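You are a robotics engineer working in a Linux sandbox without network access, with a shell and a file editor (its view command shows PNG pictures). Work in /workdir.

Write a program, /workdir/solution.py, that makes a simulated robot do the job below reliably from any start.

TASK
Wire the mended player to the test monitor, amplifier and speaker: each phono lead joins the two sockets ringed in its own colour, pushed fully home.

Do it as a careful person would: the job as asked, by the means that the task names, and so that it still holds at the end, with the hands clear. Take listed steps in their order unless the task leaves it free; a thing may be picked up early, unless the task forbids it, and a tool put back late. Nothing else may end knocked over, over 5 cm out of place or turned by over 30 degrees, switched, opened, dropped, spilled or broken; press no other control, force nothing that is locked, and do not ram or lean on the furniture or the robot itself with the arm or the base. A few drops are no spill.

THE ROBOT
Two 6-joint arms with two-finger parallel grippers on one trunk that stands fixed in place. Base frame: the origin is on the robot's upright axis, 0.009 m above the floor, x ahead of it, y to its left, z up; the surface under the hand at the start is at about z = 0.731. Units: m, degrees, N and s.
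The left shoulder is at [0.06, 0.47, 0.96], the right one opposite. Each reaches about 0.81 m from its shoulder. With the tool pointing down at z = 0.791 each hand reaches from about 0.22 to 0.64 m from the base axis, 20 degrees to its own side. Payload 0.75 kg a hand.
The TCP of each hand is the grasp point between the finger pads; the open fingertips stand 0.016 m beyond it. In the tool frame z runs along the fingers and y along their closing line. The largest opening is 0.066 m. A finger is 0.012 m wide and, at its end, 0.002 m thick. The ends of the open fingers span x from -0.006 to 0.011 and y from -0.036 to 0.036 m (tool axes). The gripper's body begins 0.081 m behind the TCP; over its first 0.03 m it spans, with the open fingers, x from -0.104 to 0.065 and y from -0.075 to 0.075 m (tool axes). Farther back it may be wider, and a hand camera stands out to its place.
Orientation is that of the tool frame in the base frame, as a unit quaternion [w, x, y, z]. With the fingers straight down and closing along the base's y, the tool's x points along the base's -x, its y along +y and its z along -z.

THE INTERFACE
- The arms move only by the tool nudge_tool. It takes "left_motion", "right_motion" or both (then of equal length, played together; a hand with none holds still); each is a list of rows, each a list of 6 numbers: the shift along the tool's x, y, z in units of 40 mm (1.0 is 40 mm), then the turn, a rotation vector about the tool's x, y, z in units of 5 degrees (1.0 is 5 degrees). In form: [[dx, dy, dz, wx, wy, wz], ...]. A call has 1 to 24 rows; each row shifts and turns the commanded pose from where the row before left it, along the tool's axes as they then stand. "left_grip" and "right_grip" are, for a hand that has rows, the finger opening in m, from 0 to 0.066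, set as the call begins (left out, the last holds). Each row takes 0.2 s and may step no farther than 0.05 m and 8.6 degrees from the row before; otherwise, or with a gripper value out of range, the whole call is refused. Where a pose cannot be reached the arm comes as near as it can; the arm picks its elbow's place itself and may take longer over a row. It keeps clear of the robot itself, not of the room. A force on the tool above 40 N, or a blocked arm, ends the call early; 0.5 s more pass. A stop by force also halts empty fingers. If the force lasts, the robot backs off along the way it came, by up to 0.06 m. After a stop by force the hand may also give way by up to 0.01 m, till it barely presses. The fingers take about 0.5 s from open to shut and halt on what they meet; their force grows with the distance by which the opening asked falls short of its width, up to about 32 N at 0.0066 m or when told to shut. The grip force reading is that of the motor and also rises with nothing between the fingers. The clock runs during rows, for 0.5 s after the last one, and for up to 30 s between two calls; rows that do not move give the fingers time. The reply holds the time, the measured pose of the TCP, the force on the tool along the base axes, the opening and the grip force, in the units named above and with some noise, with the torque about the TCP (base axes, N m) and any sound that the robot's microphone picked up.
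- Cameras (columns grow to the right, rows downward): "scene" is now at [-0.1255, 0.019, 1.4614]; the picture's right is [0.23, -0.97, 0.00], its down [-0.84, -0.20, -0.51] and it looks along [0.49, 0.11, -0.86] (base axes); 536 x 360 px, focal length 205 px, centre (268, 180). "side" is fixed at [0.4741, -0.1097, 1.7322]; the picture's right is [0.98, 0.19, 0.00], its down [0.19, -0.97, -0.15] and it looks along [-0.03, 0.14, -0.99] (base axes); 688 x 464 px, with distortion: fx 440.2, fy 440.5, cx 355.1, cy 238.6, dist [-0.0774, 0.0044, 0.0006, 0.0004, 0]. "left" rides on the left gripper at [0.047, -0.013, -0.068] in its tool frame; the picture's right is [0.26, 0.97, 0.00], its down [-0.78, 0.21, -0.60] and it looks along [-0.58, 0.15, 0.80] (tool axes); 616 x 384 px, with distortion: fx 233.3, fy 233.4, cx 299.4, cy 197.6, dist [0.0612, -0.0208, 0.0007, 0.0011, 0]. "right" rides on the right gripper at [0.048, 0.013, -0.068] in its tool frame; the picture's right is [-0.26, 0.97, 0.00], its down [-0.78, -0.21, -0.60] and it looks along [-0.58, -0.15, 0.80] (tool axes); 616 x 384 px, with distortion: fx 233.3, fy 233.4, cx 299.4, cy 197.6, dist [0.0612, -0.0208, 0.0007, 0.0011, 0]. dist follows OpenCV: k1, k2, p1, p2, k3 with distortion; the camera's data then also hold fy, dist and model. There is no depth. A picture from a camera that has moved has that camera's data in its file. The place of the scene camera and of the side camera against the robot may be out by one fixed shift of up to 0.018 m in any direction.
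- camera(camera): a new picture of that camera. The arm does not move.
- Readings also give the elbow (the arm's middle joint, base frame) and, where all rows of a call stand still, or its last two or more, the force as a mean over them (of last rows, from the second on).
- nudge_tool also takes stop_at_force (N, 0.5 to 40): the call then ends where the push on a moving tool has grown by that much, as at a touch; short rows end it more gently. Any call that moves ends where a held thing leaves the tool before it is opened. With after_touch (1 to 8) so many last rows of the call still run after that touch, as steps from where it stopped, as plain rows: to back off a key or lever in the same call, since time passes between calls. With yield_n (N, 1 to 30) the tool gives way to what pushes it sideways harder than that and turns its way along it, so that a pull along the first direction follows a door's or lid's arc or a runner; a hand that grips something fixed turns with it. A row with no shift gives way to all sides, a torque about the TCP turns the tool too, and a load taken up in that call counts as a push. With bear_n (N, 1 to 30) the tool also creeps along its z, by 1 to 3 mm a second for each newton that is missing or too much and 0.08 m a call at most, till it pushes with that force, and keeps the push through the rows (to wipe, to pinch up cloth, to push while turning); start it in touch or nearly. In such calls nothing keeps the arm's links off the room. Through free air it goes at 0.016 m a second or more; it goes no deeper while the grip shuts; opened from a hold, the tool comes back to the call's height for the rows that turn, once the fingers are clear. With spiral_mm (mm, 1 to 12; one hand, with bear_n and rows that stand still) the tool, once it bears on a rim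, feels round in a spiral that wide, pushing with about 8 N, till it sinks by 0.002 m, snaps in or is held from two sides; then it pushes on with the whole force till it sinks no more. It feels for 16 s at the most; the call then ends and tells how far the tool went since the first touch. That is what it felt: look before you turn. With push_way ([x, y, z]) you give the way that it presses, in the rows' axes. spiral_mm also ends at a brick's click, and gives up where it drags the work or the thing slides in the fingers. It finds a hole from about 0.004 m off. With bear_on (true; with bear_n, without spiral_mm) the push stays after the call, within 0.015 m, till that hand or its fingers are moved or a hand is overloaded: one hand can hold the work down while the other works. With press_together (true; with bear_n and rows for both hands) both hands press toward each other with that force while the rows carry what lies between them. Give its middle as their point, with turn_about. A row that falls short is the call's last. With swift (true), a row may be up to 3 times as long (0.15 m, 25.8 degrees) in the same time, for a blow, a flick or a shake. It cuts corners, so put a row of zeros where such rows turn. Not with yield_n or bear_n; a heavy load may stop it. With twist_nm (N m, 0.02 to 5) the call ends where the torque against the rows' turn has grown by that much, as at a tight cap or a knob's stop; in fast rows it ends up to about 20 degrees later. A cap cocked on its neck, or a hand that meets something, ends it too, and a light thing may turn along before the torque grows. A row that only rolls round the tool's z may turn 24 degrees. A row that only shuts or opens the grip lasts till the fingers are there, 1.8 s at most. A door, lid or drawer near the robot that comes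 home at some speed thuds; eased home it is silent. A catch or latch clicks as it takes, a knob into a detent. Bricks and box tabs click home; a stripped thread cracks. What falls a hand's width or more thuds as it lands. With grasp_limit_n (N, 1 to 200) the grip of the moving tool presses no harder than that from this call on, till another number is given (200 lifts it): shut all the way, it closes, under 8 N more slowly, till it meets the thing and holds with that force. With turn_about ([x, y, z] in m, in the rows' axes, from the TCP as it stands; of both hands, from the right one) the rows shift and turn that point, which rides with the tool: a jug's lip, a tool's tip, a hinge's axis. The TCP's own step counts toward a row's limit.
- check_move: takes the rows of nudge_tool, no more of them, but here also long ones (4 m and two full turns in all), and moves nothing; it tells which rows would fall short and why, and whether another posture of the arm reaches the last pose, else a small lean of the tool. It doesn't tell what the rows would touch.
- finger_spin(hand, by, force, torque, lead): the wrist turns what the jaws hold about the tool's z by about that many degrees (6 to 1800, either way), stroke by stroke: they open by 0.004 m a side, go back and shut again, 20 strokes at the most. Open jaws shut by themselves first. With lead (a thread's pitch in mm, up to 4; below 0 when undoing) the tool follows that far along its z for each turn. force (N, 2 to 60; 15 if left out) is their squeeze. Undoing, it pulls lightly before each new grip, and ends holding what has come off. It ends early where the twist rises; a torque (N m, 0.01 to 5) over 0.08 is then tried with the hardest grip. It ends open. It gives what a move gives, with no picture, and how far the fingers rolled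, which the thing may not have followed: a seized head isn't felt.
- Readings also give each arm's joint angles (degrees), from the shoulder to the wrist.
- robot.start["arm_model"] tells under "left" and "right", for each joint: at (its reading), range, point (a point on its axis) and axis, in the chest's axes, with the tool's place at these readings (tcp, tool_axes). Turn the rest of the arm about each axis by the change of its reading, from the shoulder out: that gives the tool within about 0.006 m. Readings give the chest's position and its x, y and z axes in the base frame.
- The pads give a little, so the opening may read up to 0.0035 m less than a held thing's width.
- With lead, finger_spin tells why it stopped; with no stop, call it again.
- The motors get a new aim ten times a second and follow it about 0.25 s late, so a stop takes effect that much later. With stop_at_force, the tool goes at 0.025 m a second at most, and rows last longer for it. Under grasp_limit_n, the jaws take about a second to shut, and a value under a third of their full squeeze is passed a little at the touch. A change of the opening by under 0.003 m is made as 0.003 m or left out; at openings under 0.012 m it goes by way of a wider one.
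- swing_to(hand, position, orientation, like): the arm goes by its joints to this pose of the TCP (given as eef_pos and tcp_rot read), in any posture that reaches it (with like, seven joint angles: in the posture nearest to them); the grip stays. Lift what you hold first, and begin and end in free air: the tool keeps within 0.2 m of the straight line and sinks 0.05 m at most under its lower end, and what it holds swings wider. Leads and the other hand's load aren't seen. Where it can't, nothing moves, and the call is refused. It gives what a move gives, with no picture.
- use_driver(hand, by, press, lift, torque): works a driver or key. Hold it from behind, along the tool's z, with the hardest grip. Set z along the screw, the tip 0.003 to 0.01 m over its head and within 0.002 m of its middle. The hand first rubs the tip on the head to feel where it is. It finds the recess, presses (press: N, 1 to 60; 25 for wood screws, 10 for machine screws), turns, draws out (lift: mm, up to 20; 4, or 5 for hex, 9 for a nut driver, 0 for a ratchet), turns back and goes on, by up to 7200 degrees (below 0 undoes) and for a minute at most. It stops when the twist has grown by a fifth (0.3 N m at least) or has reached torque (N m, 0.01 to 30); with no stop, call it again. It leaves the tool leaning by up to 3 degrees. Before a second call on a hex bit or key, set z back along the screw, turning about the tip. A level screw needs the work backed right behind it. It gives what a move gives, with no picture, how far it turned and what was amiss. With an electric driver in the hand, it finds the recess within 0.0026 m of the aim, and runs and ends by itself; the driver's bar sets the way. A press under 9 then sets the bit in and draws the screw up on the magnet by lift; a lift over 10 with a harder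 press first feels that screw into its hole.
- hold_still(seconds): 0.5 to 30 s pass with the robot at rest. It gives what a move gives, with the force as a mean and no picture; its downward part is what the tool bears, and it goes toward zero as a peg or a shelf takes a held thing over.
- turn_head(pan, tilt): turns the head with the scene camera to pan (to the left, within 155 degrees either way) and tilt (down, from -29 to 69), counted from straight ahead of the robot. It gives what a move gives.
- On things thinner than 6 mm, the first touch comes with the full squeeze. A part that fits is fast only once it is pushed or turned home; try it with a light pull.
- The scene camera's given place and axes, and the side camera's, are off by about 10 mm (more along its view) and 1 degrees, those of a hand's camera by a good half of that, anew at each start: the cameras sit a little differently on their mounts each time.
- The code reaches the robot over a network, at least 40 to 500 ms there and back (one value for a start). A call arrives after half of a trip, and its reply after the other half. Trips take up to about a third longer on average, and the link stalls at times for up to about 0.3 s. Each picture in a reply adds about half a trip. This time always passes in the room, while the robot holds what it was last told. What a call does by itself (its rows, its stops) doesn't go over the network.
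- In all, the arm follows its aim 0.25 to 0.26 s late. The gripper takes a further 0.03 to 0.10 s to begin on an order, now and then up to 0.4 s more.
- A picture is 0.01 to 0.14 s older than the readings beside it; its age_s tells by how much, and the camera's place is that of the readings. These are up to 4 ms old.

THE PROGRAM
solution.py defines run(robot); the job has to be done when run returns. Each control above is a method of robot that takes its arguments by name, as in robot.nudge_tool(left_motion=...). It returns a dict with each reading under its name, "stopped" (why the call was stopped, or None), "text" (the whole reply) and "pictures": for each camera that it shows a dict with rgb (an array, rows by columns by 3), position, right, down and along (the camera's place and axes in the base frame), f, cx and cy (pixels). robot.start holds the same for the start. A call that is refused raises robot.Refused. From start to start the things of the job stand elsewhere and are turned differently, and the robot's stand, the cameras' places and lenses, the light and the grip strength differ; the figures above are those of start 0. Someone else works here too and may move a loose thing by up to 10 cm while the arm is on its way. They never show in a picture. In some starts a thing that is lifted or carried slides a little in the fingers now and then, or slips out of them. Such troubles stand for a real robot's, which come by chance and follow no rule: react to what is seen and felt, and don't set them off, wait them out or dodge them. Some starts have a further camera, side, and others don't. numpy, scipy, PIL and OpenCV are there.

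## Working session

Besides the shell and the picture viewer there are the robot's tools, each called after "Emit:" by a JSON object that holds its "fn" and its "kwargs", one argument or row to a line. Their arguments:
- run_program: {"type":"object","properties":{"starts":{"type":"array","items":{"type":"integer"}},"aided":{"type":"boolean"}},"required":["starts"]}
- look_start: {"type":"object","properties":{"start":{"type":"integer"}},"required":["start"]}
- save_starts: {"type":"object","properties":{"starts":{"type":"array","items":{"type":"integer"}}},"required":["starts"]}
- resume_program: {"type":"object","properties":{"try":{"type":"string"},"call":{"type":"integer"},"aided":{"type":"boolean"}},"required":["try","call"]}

Start 0 reads:
t: 0.0
left_eef_pos: [0.3647, 0.2052, 1.045]
left_tcp_rot: [-0.008, 0.002, 1.0, 0.007]
left_force: [-0.1, -1.2, 0.3]
left_wrist_torque: [0.04, 0.03, 0.01]
left_gripper_width: 0.0661
left_grip_force: 0.0
left_joint angles: [41.0, 9.5, 0.0, 80.8, 0.0, 91.0, 40.8]
left_elbow: [0.142, 0.3989, 1.2461]
right_eef_pos: [0.3185, -0.1536, 1.0314]
right_tcp_rot: [-0.007, -0.002, 1.0, -0.009]
right_force: [0.5, -0.8, 0.5]
right_wrist_torque: [-0.01, -0.01, 0.03]
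right_gripper_width: 0.0661
right_grip_force: 0.1
right_joint angles: [50.8, 10.6, 0.0, 81.9, 0.0, 88.9, 50.5]
right_elbow: [0.132, -0.382, 1.2441]
chest position: [-0.0, -0.0, 0.9598]
chest axes: [[1.0, 0.0, 0.0], [0.0, 1.0, 0.0], [0.0, 0.0, 1.0]]
head pan, tilt: [13.1, 59.7]
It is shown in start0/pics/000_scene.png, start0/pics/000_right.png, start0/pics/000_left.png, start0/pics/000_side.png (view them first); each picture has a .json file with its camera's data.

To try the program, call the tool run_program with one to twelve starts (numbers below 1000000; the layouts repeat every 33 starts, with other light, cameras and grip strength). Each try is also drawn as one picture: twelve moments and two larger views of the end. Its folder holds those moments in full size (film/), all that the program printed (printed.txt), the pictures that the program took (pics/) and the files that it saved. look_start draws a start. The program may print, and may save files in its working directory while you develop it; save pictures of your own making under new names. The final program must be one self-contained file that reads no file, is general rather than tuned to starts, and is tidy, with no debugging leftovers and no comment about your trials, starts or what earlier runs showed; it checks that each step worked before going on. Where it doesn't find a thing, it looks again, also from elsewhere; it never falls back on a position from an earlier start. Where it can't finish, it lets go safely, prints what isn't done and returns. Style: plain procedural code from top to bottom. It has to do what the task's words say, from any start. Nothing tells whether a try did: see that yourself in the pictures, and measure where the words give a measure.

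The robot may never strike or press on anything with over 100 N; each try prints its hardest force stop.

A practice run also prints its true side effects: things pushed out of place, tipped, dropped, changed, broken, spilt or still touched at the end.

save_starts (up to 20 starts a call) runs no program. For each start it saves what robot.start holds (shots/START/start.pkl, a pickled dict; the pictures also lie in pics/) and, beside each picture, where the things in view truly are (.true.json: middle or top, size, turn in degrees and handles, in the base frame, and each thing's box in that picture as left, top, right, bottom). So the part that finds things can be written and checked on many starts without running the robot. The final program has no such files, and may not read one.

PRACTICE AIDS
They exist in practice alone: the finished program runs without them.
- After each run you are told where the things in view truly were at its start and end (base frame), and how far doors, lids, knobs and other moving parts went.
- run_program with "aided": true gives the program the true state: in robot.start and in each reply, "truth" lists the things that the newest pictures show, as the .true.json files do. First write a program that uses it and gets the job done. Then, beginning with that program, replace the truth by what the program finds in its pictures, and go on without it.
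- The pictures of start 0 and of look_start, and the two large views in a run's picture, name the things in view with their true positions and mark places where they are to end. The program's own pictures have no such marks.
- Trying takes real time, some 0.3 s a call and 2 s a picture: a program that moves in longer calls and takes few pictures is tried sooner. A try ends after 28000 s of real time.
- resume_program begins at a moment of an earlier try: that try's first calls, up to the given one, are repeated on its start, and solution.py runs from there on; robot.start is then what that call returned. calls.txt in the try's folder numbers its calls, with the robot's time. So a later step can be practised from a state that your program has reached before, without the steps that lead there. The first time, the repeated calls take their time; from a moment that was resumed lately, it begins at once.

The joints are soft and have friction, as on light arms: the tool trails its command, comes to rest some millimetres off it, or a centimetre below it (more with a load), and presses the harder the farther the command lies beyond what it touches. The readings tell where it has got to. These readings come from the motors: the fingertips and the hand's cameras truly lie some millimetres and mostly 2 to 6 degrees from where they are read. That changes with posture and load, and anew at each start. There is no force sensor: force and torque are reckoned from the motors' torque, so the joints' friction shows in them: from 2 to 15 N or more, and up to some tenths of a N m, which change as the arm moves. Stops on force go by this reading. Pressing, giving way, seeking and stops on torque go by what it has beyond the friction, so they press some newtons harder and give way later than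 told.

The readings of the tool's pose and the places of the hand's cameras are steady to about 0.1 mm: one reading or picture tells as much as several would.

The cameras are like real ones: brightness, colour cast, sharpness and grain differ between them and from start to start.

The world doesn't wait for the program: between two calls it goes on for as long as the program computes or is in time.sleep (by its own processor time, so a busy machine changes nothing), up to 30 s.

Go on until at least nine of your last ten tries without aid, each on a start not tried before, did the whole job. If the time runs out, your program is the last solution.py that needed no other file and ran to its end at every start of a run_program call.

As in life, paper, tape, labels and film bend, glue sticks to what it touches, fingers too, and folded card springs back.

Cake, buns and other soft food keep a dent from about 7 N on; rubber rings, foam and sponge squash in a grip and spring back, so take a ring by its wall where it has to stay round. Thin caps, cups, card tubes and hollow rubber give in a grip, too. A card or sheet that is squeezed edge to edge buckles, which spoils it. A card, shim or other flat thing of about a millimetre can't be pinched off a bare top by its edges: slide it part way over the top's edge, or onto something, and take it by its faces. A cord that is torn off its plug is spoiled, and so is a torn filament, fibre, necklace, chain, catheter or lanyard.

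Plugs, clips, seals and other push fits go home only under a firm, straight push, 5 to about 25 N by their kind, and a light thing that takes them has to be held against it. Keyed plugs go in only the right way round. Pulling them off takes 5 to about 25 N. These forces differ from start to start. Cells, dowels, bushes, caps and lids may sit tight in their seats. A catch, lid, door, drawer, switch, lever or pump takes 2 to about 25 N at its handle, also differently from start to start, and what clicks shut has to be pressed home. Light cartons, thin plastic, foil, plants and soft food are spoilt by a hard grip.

```bash
cd /workdir; ls -laR . | head -50; cat start0/pics/*.json; nproc; python3 -c "import cv2, scipy, numpy; print(cv2.__version__, scipy.__version__, numpy.__version__)"
```

```text
.:
total 16
drwxr-xr-x  4 agent agent 4096 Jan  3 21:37 .
drwxr-xr-x 22 root  root  4096 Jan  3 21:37 ..
drwxr-xr-x  2 agent agent 4096 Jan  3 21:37 pics
drwxr-xr-x  3 agent agent 4096 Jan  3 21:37 start0

./pics:
total 8
drwxr-xr-x 2 agent agent 4096 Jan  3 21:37 .
drwxr-xr-x 4 agent agent 4096 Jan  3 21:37 ..

./start0:
total 12
drwxr-xr-x 3 agent agent 4096 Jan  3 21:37 .
drwxr-xr-x 4 agent agent 4096 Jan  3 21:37 ..
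drwxr-xr-x 2 agent agent 4096 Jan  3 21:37 pics

./start0/pics:
total 1300
drwxr-xr-x 2 agent agent   4096 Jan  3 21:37 .
drwxr-xr-x 3 agent agent   4096 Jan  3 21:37 ..
-rw-r--r-- 1 agent agent    276 Jan  1  1970 000_left.json
-rw-r--r-- 1 agent agent 269712 Jan  1  1970 000_left.png
-rw-r--r-- 1 agent agent    278 Jan  1  1970 000_right.json
-rw-r--r-- 1 agent agent 338645 Jan  1  1970 000_right.png
-rw-r--r-- 1 agent agent    195 Jan  1  1970 000_scene.json
-rw-r--r-- 1 agent agent 281268 Jan  1  1970 000_scene.png
-rw-r--r-- 1 agent agent    275 Jan  1  1970 000_side.json
-rw-r--r-- 1 agent agent 409930 Jan  1  1970 000_side.png
{"position": [0.3195, 0.1908, 1.1131], "right": [-0.2532, 0.9673, 0.0168], "down": [0.7864, 0.1957, 0.5858], "along": [0.5634, 0.1616, -0.8103], "f": 233.3, "cx": 299.4, "cy": 197.6, "fy": 233.4, "dist": [0.0612, -0.0208, 0.0007, 0.0011, 0], "model": "radial", "age_s": 0.043}{"position": [0.2721, -0.1403, 1.0982], "right": [0.2525, 0.9673, -0.0218], "down": [0.7855, -0.1918, 0.5884], "along": [0.565, -0.1657, -0.8083], "f": 233.3, "cx": 299.4, "cy": 197.6, "fy": 233.4, "dist": [0.0612, -0.0208, 0.0007, 0.0011, 0], "model": "radial", "age_s": 0.048}{"position": [-0.1255, 0.019, 1.4614], "right": [0.2271, -0.9739, 0.0], "down": [-0.8405, -0.196, -0.5052], "along": [0.492, 0.1147, -0.863], "f": 205.1, "cx": 268.0, "cy": 180.0, "age_s": 0.019}{"position": [0.4741, -0.1097, 1.7322], "right": [0.9811, 0.1936, 0.0], "down": [0.1915, -0.9704, -0.1473], "along": [-0.0285, 0.1445, -0.9891], "f": 440.2, "cx": 355.1, "cy": 238.6, "fy": 440.5, "dist": [-0.0774, 0.0044, 0.0006, 0.0004, 0], "model": "radial", "age_s": 0.05}2
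4.12.0 1.16.1 2.3.5
```

View /workdir/start0/pics/000_scene.png

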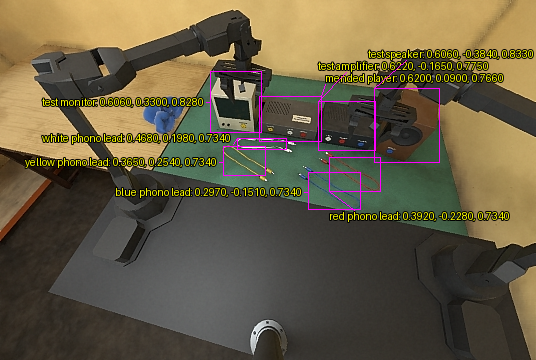

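View /workdir/start0/pics/000_side.png

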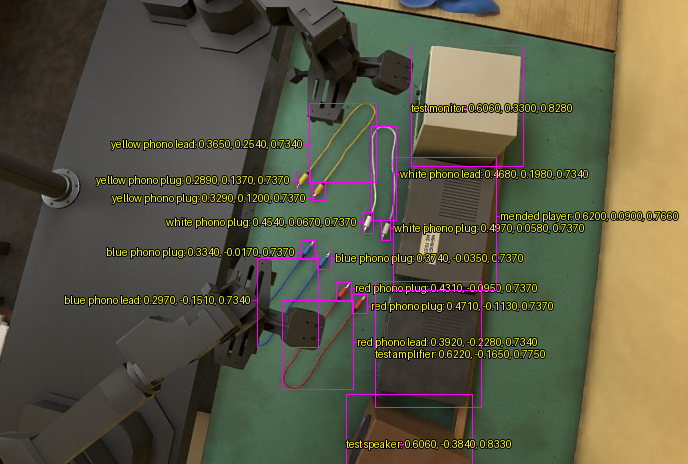

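View /workdir/start0/pics/000_left.png

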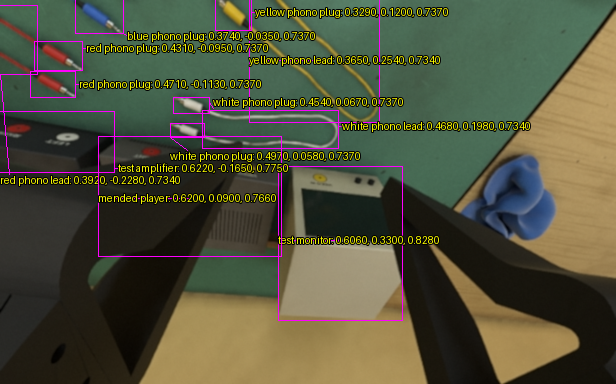

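View /workdir/start0/pics/000_right.png

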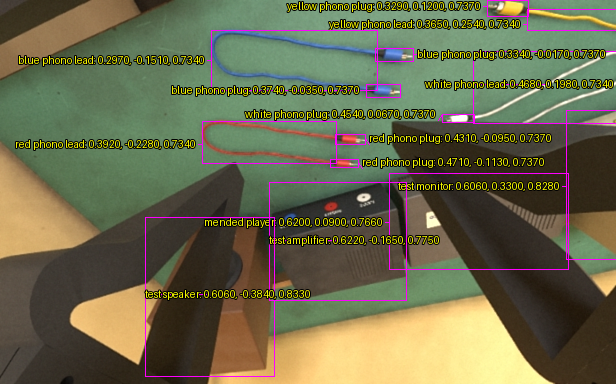

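Emit:
{"fn": "save_starts", "kwargs": {
  "starts": [0,1,2,3,4,5,6,7,8,9,10,11,12,13,14,15,16,17,18,19]
}}

```text
shots/0: start.pkl, pics/000_scene.true.json, pics/000_right.true.json, pics/000_left.true.json, pics/000_side.true.json
shots/1: start.pkl, pics/000_scene.true.json, pics/000_right.true.json, pics/000_left.true.json, pics/000_side.true.json
shots/2: start.pkl, pics/000_scene.true.json, pics/000_right.true.json, pics/000_left.true.json, pics/000_side.true.json
shots/3: start.pkl, pics/000_scene.true.json, pics/000_right.true.json, pics/000_left.true.json, pics/000_side.true.json
shots/4: start.pkl, pics/000_scene.true.json, pics/000_right.true.json, pics/000_left.true.json, pics/000_side.true.json
shots/5: start.pkl, pics/000_scene.true.json, pics/000_right.true.json, pics/000_left.true.json, pics/000_side.true.json
shots/6: start.pkl, pics/000_scene.true.json, pics/000_right.true.json, pics/000_left.true.json, pics/000_side.true.json
shots/7: start.pkl, pics/000_scene.true.json, pics/000_right.true.json, pics/000_left.true.json, pics/000_side.true.json
shots/8: start.pkl, pics/000_scene.true.json, pics/000_right.true.json, pics/000_left.true.json, pics/000_side.true.json
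shots/9: start.pkl, pics/000_scene.true.json, pics/000_right.true.json, pics/000_left.true.json, pics/000_side.true.json
shots/10: start.pkl, pics/000_scene.true.json, pics/000_right.true.json, pics/000_left.true.json, pics/000_side.true.json
shots/11: start.pkl, pics/000_scene.true.json, pics/000_right.true.json, pics/000_left.true.json, pics/000_side.true.json
shots/12: start.pkl, pics/000_scene.true.json, pics/000_right.true.json, pics/000_left.true.json, pics/000_side.true.json
shots/13: start.pkl, pics/000_scene.true.json, pics/000_right.true.json, pics/000_left.true.json, pics/000_side.true.json
shots/14: start.pkl, pics/000_scene.true.json, pics/000_right.true.json, pics/000_left.true.json, pics/000_side.true.json
shots/15: start.pkl, pics/000_scene.true.json, pics/000_right.true.json, pics/000_left.true.json, pics/000_side.true.json
shots/16: start.pkl, pics/000_scene.true.json, pics/000_right.true.json, pics/000_left.true.json, pics/000_side.true.json
shots/17: start.pkl, pics/000_scene.true.json, pics/000_right.true.json, pics/000_left.true.json, pics/000_side.true.json
shots/18: start.pkl, pics/000_scene.true.json, pics/000_right.true.json, pics/000_left.true.json, pics/000_side.true.json
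shots/19: start.pkl, pics/000_scene.true.json, pics/000_right.true.json, pics/000_left.true.json, pics/000_side.true.json
```

Emit:
{"fn": "save_starts", "kwargs": {
  "starts": [20,21,22,23,24,25,26,27,28,29,30,31,32]
}}

```text
shots/20: start.pkl, pics/000_scene.true.json, pics/000_right.true.json, pics/000_left.true.json, pics/000_side.true.json
shots/21: start.pkl, pics/000_scene.true.json, pics/000_right.true.json, pics/000_left.true.json, pics/000_side.true.json
shots/22: start.pkl, pics/000_scene.true.json, pics/000_right.true.json, pics/000_left.true.json, pics/000_side.true.json
shots/23: start.pkl, pics/000_scene.true.json, pics/000_right.true.json, pics/000_left.true.json, pics/000_side.true.json
shots/24: start.pkl, pics/000_scene.true.json, pics/000_right.true.json, pics/000_left.true.json, pics/000_side.true.json
shots/25: start.pkl, pics/000_scene.true.json, pics/000_right.true.json, pics/000_left.true.json, pics/000_side.true.json
shots/26: start.pkl, pics/000_scene.true.json, pics/000_right.true.json, pics/000_left.true.json, pics/000_side.true.json
shots/27: start.pkl, pics/000_scene.true.json, pics/000_right.true.json, pics/000_left.true.json, pics/000_side.true.json
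shots/28: start.pkl, pics/000_scene.true.json, pics/000_right.true.json, pics/000_left.true.json, pics/000_side.true.json
shots/29: start.pkl, pics/000_scene.true.json, pics/000_right.true.json, pics/000_left.true.json, pics/000_side.true.json
shots/30: start.pkl, pics/000_scene.true.json, pics/000_right.true.json, pics/000_left.true.json, pics/000_side.true.json
shots/31: start.pkl, pics/000_scene.true.json, pics/000_right.true.json, pics/000_left.true.json, pics/000_side.true.json
shots/32: start.pkl, pics/000_scene.true.json, pics/000_right.true.json, pics/000_left.true.json, pics/000_side.true.json
```

```bash
cd /workdir; ls shots/0 shots/0/pics; python3 -c "
import json
for c in ['scene','side']:
  d=json.load(open('shots/0/pics/000_%s.true.json'%c))
  print(json.dumps(d)[:6000])
import pickle
s=pickle.load(open('shots/0/start.pkl','rb'))
for k,v in s.items():
  if k!='pictures': print(k,':',v)
for k,v in s['pictures'].items(): print(k,{a:(b if a!='rgb' else b.shape) for a,b in v.items()})
"
```

```text
shots/0:
pics
start.pkl

shots/0/pics:
000_left.json
000_left.png
000_left.true.json
000_right.json
000_right.png
000_right.true.json
000_scene.json
000_scene.png
000_scene.true.json
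000_side.json
000_side.png
000_side.true.json
{"time_s": 0.0, "things": [{"name": "yellow phono lead", "centre": [0.365, 0.254, 0.734], "corners": [[0.298, 0.159, 0.737], [0.339, 0.142, 0.737], [0.421, 0.335, 0.733], [0.392, 0.349, 0.733]], "top_z": 0.737, "box": [223, 146, 265, 175]}, {"name": "yellow phono plug", "centre": [0.289, 0.137, 0.737], "size": [0.012, 0.012, 0.05], "yaw": -25.0, "tilt": 90, "foot_top_z": [0.731, 0.744]}, {"name": "yellow phono plug", "centre": [0.329, 0.12, 0.737], "size": [0.012, 0.012, 0.05], "yaw": -28.0, "tilt": 90, "foot_top_z": [0.731, 0.744]}, {"name": "white phono lead", "centre": [0.468, 0.198, 0.734], "corners": [[0.434, 0.291, 0.733], [0.459, 0.09, 0.737], [0.502, 0.082, 0.737], [0.469, 0.297, 0.733]], "top_z": 0.737, "box": [237, 138, 286, 149]}, {"name": "white phono plug", "centre": [0.454, 0.067, 0.737], "size": [0.012, 0.012, 0.05], "yaw": 170.0, "tilt": 90, "foot_top_z": [0.731, 0.744]}, {"name": "white phono plug", "centre": [0.497, 0.058, 0.737], "size": [0.012, 0.012, 0.05], "yaw": -13.0, "tilt": 90, "foot_top_z": [0.731, 0.744]}, {"name": "red phono lead", "centre": [0.392, -0.228, 0.734], "corners": [[0.339, -0.311, 0.733], [0.367, -0.321, 0.733], [0.46, -0.135, 0.737], [0.421, -0.116, 0.737]], "top_z": 0.737, "box": [329, 157, 380, 191]}, {"name": "red phono plug", "centre": [0.431, -0.095, 0.737], "size": [0.012, 0.012, 0.05], "yaw": -27.0, "tilt": 90, "foot_top_z": [0.731, 0.744]}, {"name": "red phono plug", "centre": [0.471, -0.113, 0.737], "size": [0.012, 0.012, 0.05], "yaw": 159.0, "tilt": 90, "foot_top_z": [0.731, 0.744]}, {"name": "blue phono lead", "centre": [0.297, -0.151, 0.734], "corners": [[0.242, -0.235, 0.733], [0.273, -0.246, 0.733], [0.364, -0.057, 0.737], [0.324, -0.038, 0.737]], "top_z": 0.737, "box":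 [308, 172, 360, 209]}, {"name": "blue phono plug", "centre": [0.334, -0.017, 0.737], "size": [0.012, 0.012, 0.05], "yaw": 156.0, "tilt": 90, "foot_top_z": [0.731, 0.744]}, {"name": "blue phono plug", "centre": [0.374, -0.035, 0.737], "size": [0.012, 0.012, 0.05], "yaw": 156.0, "tilt": 90, "foot_top_z": [0.731, 0.744]}, {"name": "test monitor", "centre": [0.606, 0.33, 0.828], "size": [0.17, 0.188, 0.193], "yaw": -86.0, "tilt": 0, "foot_top_z": [0.731, 0.924], "box": [210, 71, 261, 132]}, {"name": "mended player", "centre": [0.62, 0.09, 0.766], "size": [0.26, 0.18, 0.069], "yaw": -90.0, "tilt": 0, "foot_top_z": [0.731, 0.8], "box": [259, 96, 321, 141]}, {"name": "test amplifier", "centre": [0.622, -0.165, 0.775], "size": [0.22, 0.18, 0.087], "yaw": -90.0, "tilt": 0, "foot_top_z": [0.731, 0.818], "box": [318, 101, 375, 150]}, {"name": "test speaker", "centre": [0.606, -0.384, 0.833], "size": [0.13, 0.183, 0.203], "yaw": -102.0, "tilt": 0, "foot_top_z": [0.731, 0.934], "box": [374, 88, 439, 162]}]}
{"time_s": 0.0, "things": [{"name": "yellow phono lead", "centre": [0.365, 0.254, 0.734], "corners": [[0.298, 0.159, 0.737], [0.339, 0.142, 0.737], [0.421, 0.335, 0.733], [0.392, 0.349, 0.733]], "top_z": 0.737, "box": [309, 103, 376, 182]}, {"name": "yellow phono plug", "centre": [0.289, 0.137, 0.737], "size": [0.012, 0.012, 0.05], "yaw": -25.0, "tilt": 90, "foot_top_z": [0.731, 0.744], "box": [296, 171, 310, 189]}, {"name": "yellow phono plug", "centre": [0.329, 0.12, 0.737], "size": [0.012, 0.012, 0.05], "yaw": -28.0, "tilt": 90, "foot_top_z": [0.731, 0.744], "box": [312, 181, 325, 200]}, {"name": "white phono lead", "centre": [0.468, 0.198, 0.734], "corners": [[0.434, 0.291, 0.733], [0.459, 0.09, 0.737], [0.502, 0.082, 0.737], [0.469, 0.297, 0.733]], "top_z": 0.737, "box": [371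, 126, 396, 220]}, {"name": "white phono plug", "centre": [0.454, 0.067, 0.737], "size": [0.012, 0.012, 0.05], "yaw": 170.0, "tilt": 90, "foot_top_z": [0.731, 0.744], "box": [363, 212, 373, 233]}, {"name": "white phono plug", "centre": [0.497, 0.058, 0.737], "size": [0.012, 0.012, 0.05], "yaw": -13.0, "tilt": 90, "foot_top_z": [0.731, 0.744], "box": [381, 220, 390, 240]}, {"name": "red phono lead", "centre": [0.392, -0.228, 0.734], "corners": [[0.339, -0.311, 0.733], [0.367, -0.321, 0.733], [0.46, -0.135, 0.737], [0.421, -0.116, 0.737]], "top_z": 0.737, "box": [282, 300, 353, 389]}, {"name": "red phono plug", "centre": [0.431, -0.095, 0.737], "size": [0.012, 0.012, 0.05], "yaw": -27.0, "tilt": 90, "foot_top_z": [0.731, 0.744], "box": [336, 282, 351, 301]}, {"name": "red phono plug", "centre": [0.471, -0.113, 0.737], "size": [0.012, 0.012, 0.05], "yaw": 159.0, "tilt": 90, "foot_top_z": [0.731, 0.744], "box": [352, 294, 367, 313]}, {"name": "blue phono lead", "centre": [0.297, -0.151, 0.734], "corners": [[0.242, -0.235, 0.733], [0.273, -0.246, 0.733], [0.364, -0.057, 0.737], [0.324, -0.038, 0.737]], "top_z": 0.737, "box": [257, 258, 318, 347]}, {"name": "blue phono plug", "centre": [0.334, -0.017, 0.737], "size": [0.012, 0.012, 0.05], "yaw": 156.0, "tilt": 90, "foot_top_z": [0.731, 0.744], "box": [301, 240, 315, 259]}, {"name": "blue phono plug", "centre": [0.374, -0.035, 0.737], "size": [0.012, 0.012, 0.05], "yaw": 156.0, "tilt": 90, "foot_top_z": [0.731, 0.744], "box": [317, 251, 331, 269]}, {"name": "test monitor", "centre": [0.606, 0.33, 0.828], "size": [0.17, 0.188, 0.193], "yaw": -86.0, "tilt": 0, "foot_top_z": [0.731, 0.924], "box": [411, 45, 523, 166]}, {"name": "mended player", "centre": [0.62, 0.09, 0.766], "size": [0.26, 0.18, 0.069], "yaw": -90.0, "tilt": 0, "foot_top_z":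 [0.731, 0.8], "box": [393, 157, 496, 290]}, {"name": "test amplifier", "centre": [0.622, -0.165, 0.775], "size": [0.22, 0.18, 0.087], "yaw": -90.0, "tilt": 0, "foot_top_z": [0.731, 0.818], "box": [375, 281, 481, 407]}, {"name": "test speaker", "centre": [0.606, -0.384, 0.833], "size": [0.13, 0.183, 0.203], "yaw": -102.0, "tilt": 0, "foot_top_z": [0.731, 0.934], "box": [346, 394, 472, 493]}]}
stopped : None
text : t: 0.0
left_eef_pos: [0.3647, 0.2052, 1.045]
left_tcp_rot: [-0.008, 0.002, 1.0, 0.007]
left_force: [-0.1, -1.2, 0.3]
left_wrist_torque: [0.04, 0.03, 0.01]
left_gripper_width: 0.0661
left_grip_force: 0.0
left_joint angles: [41.0, 9.5, 0.0, 80.8, 0.0, 91.0, 40.8]
left_elbow: [0.142, 0.3989, 1.2461]
right_eef_pos: [0.3185, -0.1536, 1.0314]
right_tcp_rot: [-0.007, -0.002, 1.0, -0.009]
right_force: [0.5, -0.8, 0.5]
right_wrist_torque: [-0.01, -0.01, 0.03]
right_gripper_width: 0.0661
right_grip_force: 0.1
right_joint angles: [50.8, 10.6, 0.0, 81.9, 0.0, 88.9, 50.5]
right_elbow: [0.132, -0.382, 1.2441]
chest position: [-0.0, -0.0, 0.9598]
chest axes: [[1.0, 0.0, 0.0], [0.0, 1.0, 0.0], [0.0, 0.0, 1.0]]
head pan, tilt: [13.1, 59.7]
t : 0.0
left_eef_pos : [0.3647, 0.2052, 1.045]
left_tcp_rot : [-0.008, 0.002, 1.0, 0.007]
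left_force : [-0.1, -1.2, 0.3]
left_wrist_torque : [0.04, 0.03, 0.01]
left_gripper_width : 0.0661
left_grip_force : 0.0
left_joint angles : [41.0, 9.5, 0.0, 80.8, 0.0, 91.0, 40.8]
left_elbow : [0.142, 0.3989, 1.2461]
right_eef_pos : [0.3185, -0.1536, 1.0314]
right_tcp_rot : [-0.007, -0.002, 1.0, -0.009]
right_force : [0.5, -0.8, 0.5]
right_wrist_torque : [-0.01, -0.01, 0.03]
right_gripper_width : 0.0661
right_grip_force : 0.1
right_joint angles : [50.8, 10.6, 0.0, 81.9, 0.0, 88.9, 50.5]
right_elbow : [0.132, -0.382, 1.2441]
chest position : [-0.0, -0.0, 0.9598]
chest axes : [[1.0, 0.0, 0.0], [0.0, 1.0, 0.0], [0.0, 0.0, 1.0]]
head pan, tilt : [13.1, 59.7]
arm_model : {'left': {'at': [40.99, 9.47, 0.0, 80.77, 0.04, 91.01, 40.78], 'range': [[-175.0, 175.0], [-104.0, 70.0], [0.0, 0.0], [2.0, 178.0], [-175.0, 175.0], [-105.0, 126.0], [-175.0, 175.0]], 'point': [[0.06, 0.47, -0.048], [0.06, 0.47, 0.0], [0.06, 0.47, 0.0], [0.1416, 0.3991, 0.2861], [0.2926, 0.2679, 0.2853], [0.3681, 0.2023, 0.2848], [0.3663, 0.2038, 0.1801]], 'axis': [[0.0, 0.0, -1.0], [0.6559, 0.7548, 0.0], [0.0, 0.0, 0.0], [0.6559, 0.7548, 0.0], [-0.7548, 0.6559, 0.0042], [0.6559, 0.7548, -0.0008], [0.0171, -0.0138, 0.9998]], 'slides': [False, False, False, False, False, False, False], 'tcp': [0.3647, 0.2051, 0.0851], 'tool_axes': [[-0.9999, 0.0027, 0.0163], [0.0029, 0.9999, 0.0138], [-0.0163, 0.0138, -0.9998]]}, 'right': {'at': [50.76, 10.55, 0.0, 81.94, 0.04, 88.86, 50.52], 'range': [[-175.0, 175.0], [-104.0, 70.0], [0.0, 0.0], [2.0, 178.0], [-175.0, 175.0], [-105.0, 126.0], [-175.0, 175.0]], 'point': [[0.06, -0.47, -0.0481], [0.06, -0.47, 0.0], [0.06, -0.47, 0.0], [0.1318, -0.3821, 0.284], [0.2582, -0.2274, 0.2753], [0.3214, -0.15, 0.2709], [0.3198, -0.1519, 0.1662]], 'axis': [[0.0, 0.0, 1.0], [-0.7745, 0.6326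, 0.0], [0.0, 0.0, 0.0], [-0.7745, 0.6326, 0.0], [0.632, 0.7737, -0.0436], [-0.7745, 0.6326, 0.0006], [-0.0155, -0.0179, -0.9997]], 'slides': [False, False, False, False, False, False, False], 'tcp': [0.3184, -0.1536, 0.0713], 'tool_axes': [[-0.9999, -0.0032, 0.0147], [-0.0034, 0.9998, -0.0179], [-0.0147, -0.0179, -0.9997]]}}
scene {'position': array([-0.1255,  0.019 ,  1.4614]), 'right': array([ 0.2271, -0.9739,  0.    ]), 'down': array([-0.8405, -0.196 , -0.5052]), 'along': array([ 0.492 ,  0.1147, -0.863 ]), 'f': 205.1, 'cx': 268.0, 'cy': 180.0, 'age_s': 0.019, 'rgb': (360, 536, 3)}
right {'position': array([ 0.2721, -0.1403,  1.0982]), 'right': array([ 0.2525,  0.9673, -0.0218]), 'down': array([ 0.7855, -0.1918,  0.5884]), 'along': array([ 0.565 , -0.1657, -0.8083]), 'f': 233.3, 'cx': 299.4, 'cy': 197.6, 'fy': 233.4, 'dist': array([ 0.0612, -0.0208,  0.0007,  0.0011,  0.    ]), 'model': 'radial', 'age_s': 0.048, 'rgb': (384, 616, 3)}
left {'position': array([0.3195, 0.1908, 1.1131]), 'right': array([-0.2532,  0.9673,  0.0168]), 'down': array([0.7864, 0.1957, 0.5858]), 'along': array([ 0.5634,  0.1616, -0.8103]), 'f': 233.3, 'cx': 299.4, 'cy': 197.6, 'fy': 233.4, 'dist': array([ 0.0612, -0.0208,  0.0007,  0.0011,  0.    ]), 'model': 'radial', 'age_s': 0.043, 'rgb': (384, 616, 3)}
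side {'position': array([ 0.4741, -0.1097,  1.7322]), 'right': array([0.9811, 0.1936, 0.    ]), 'down': array([ 0.1915, -0.9704, -0.1473]), 'along': array([-0.0285,  0.1445, -0.9891]), 'f': 440.2, 'cx': 355.1, 'cy': 238.6, 'fy': 440.5, 'dist': array([-0.0774,  0.0044,  0.0006,  0.0004,  0.    ]), 'model': 'radial', 'age_s': 0.05, 'rgb': (464, 688, 3)}
```

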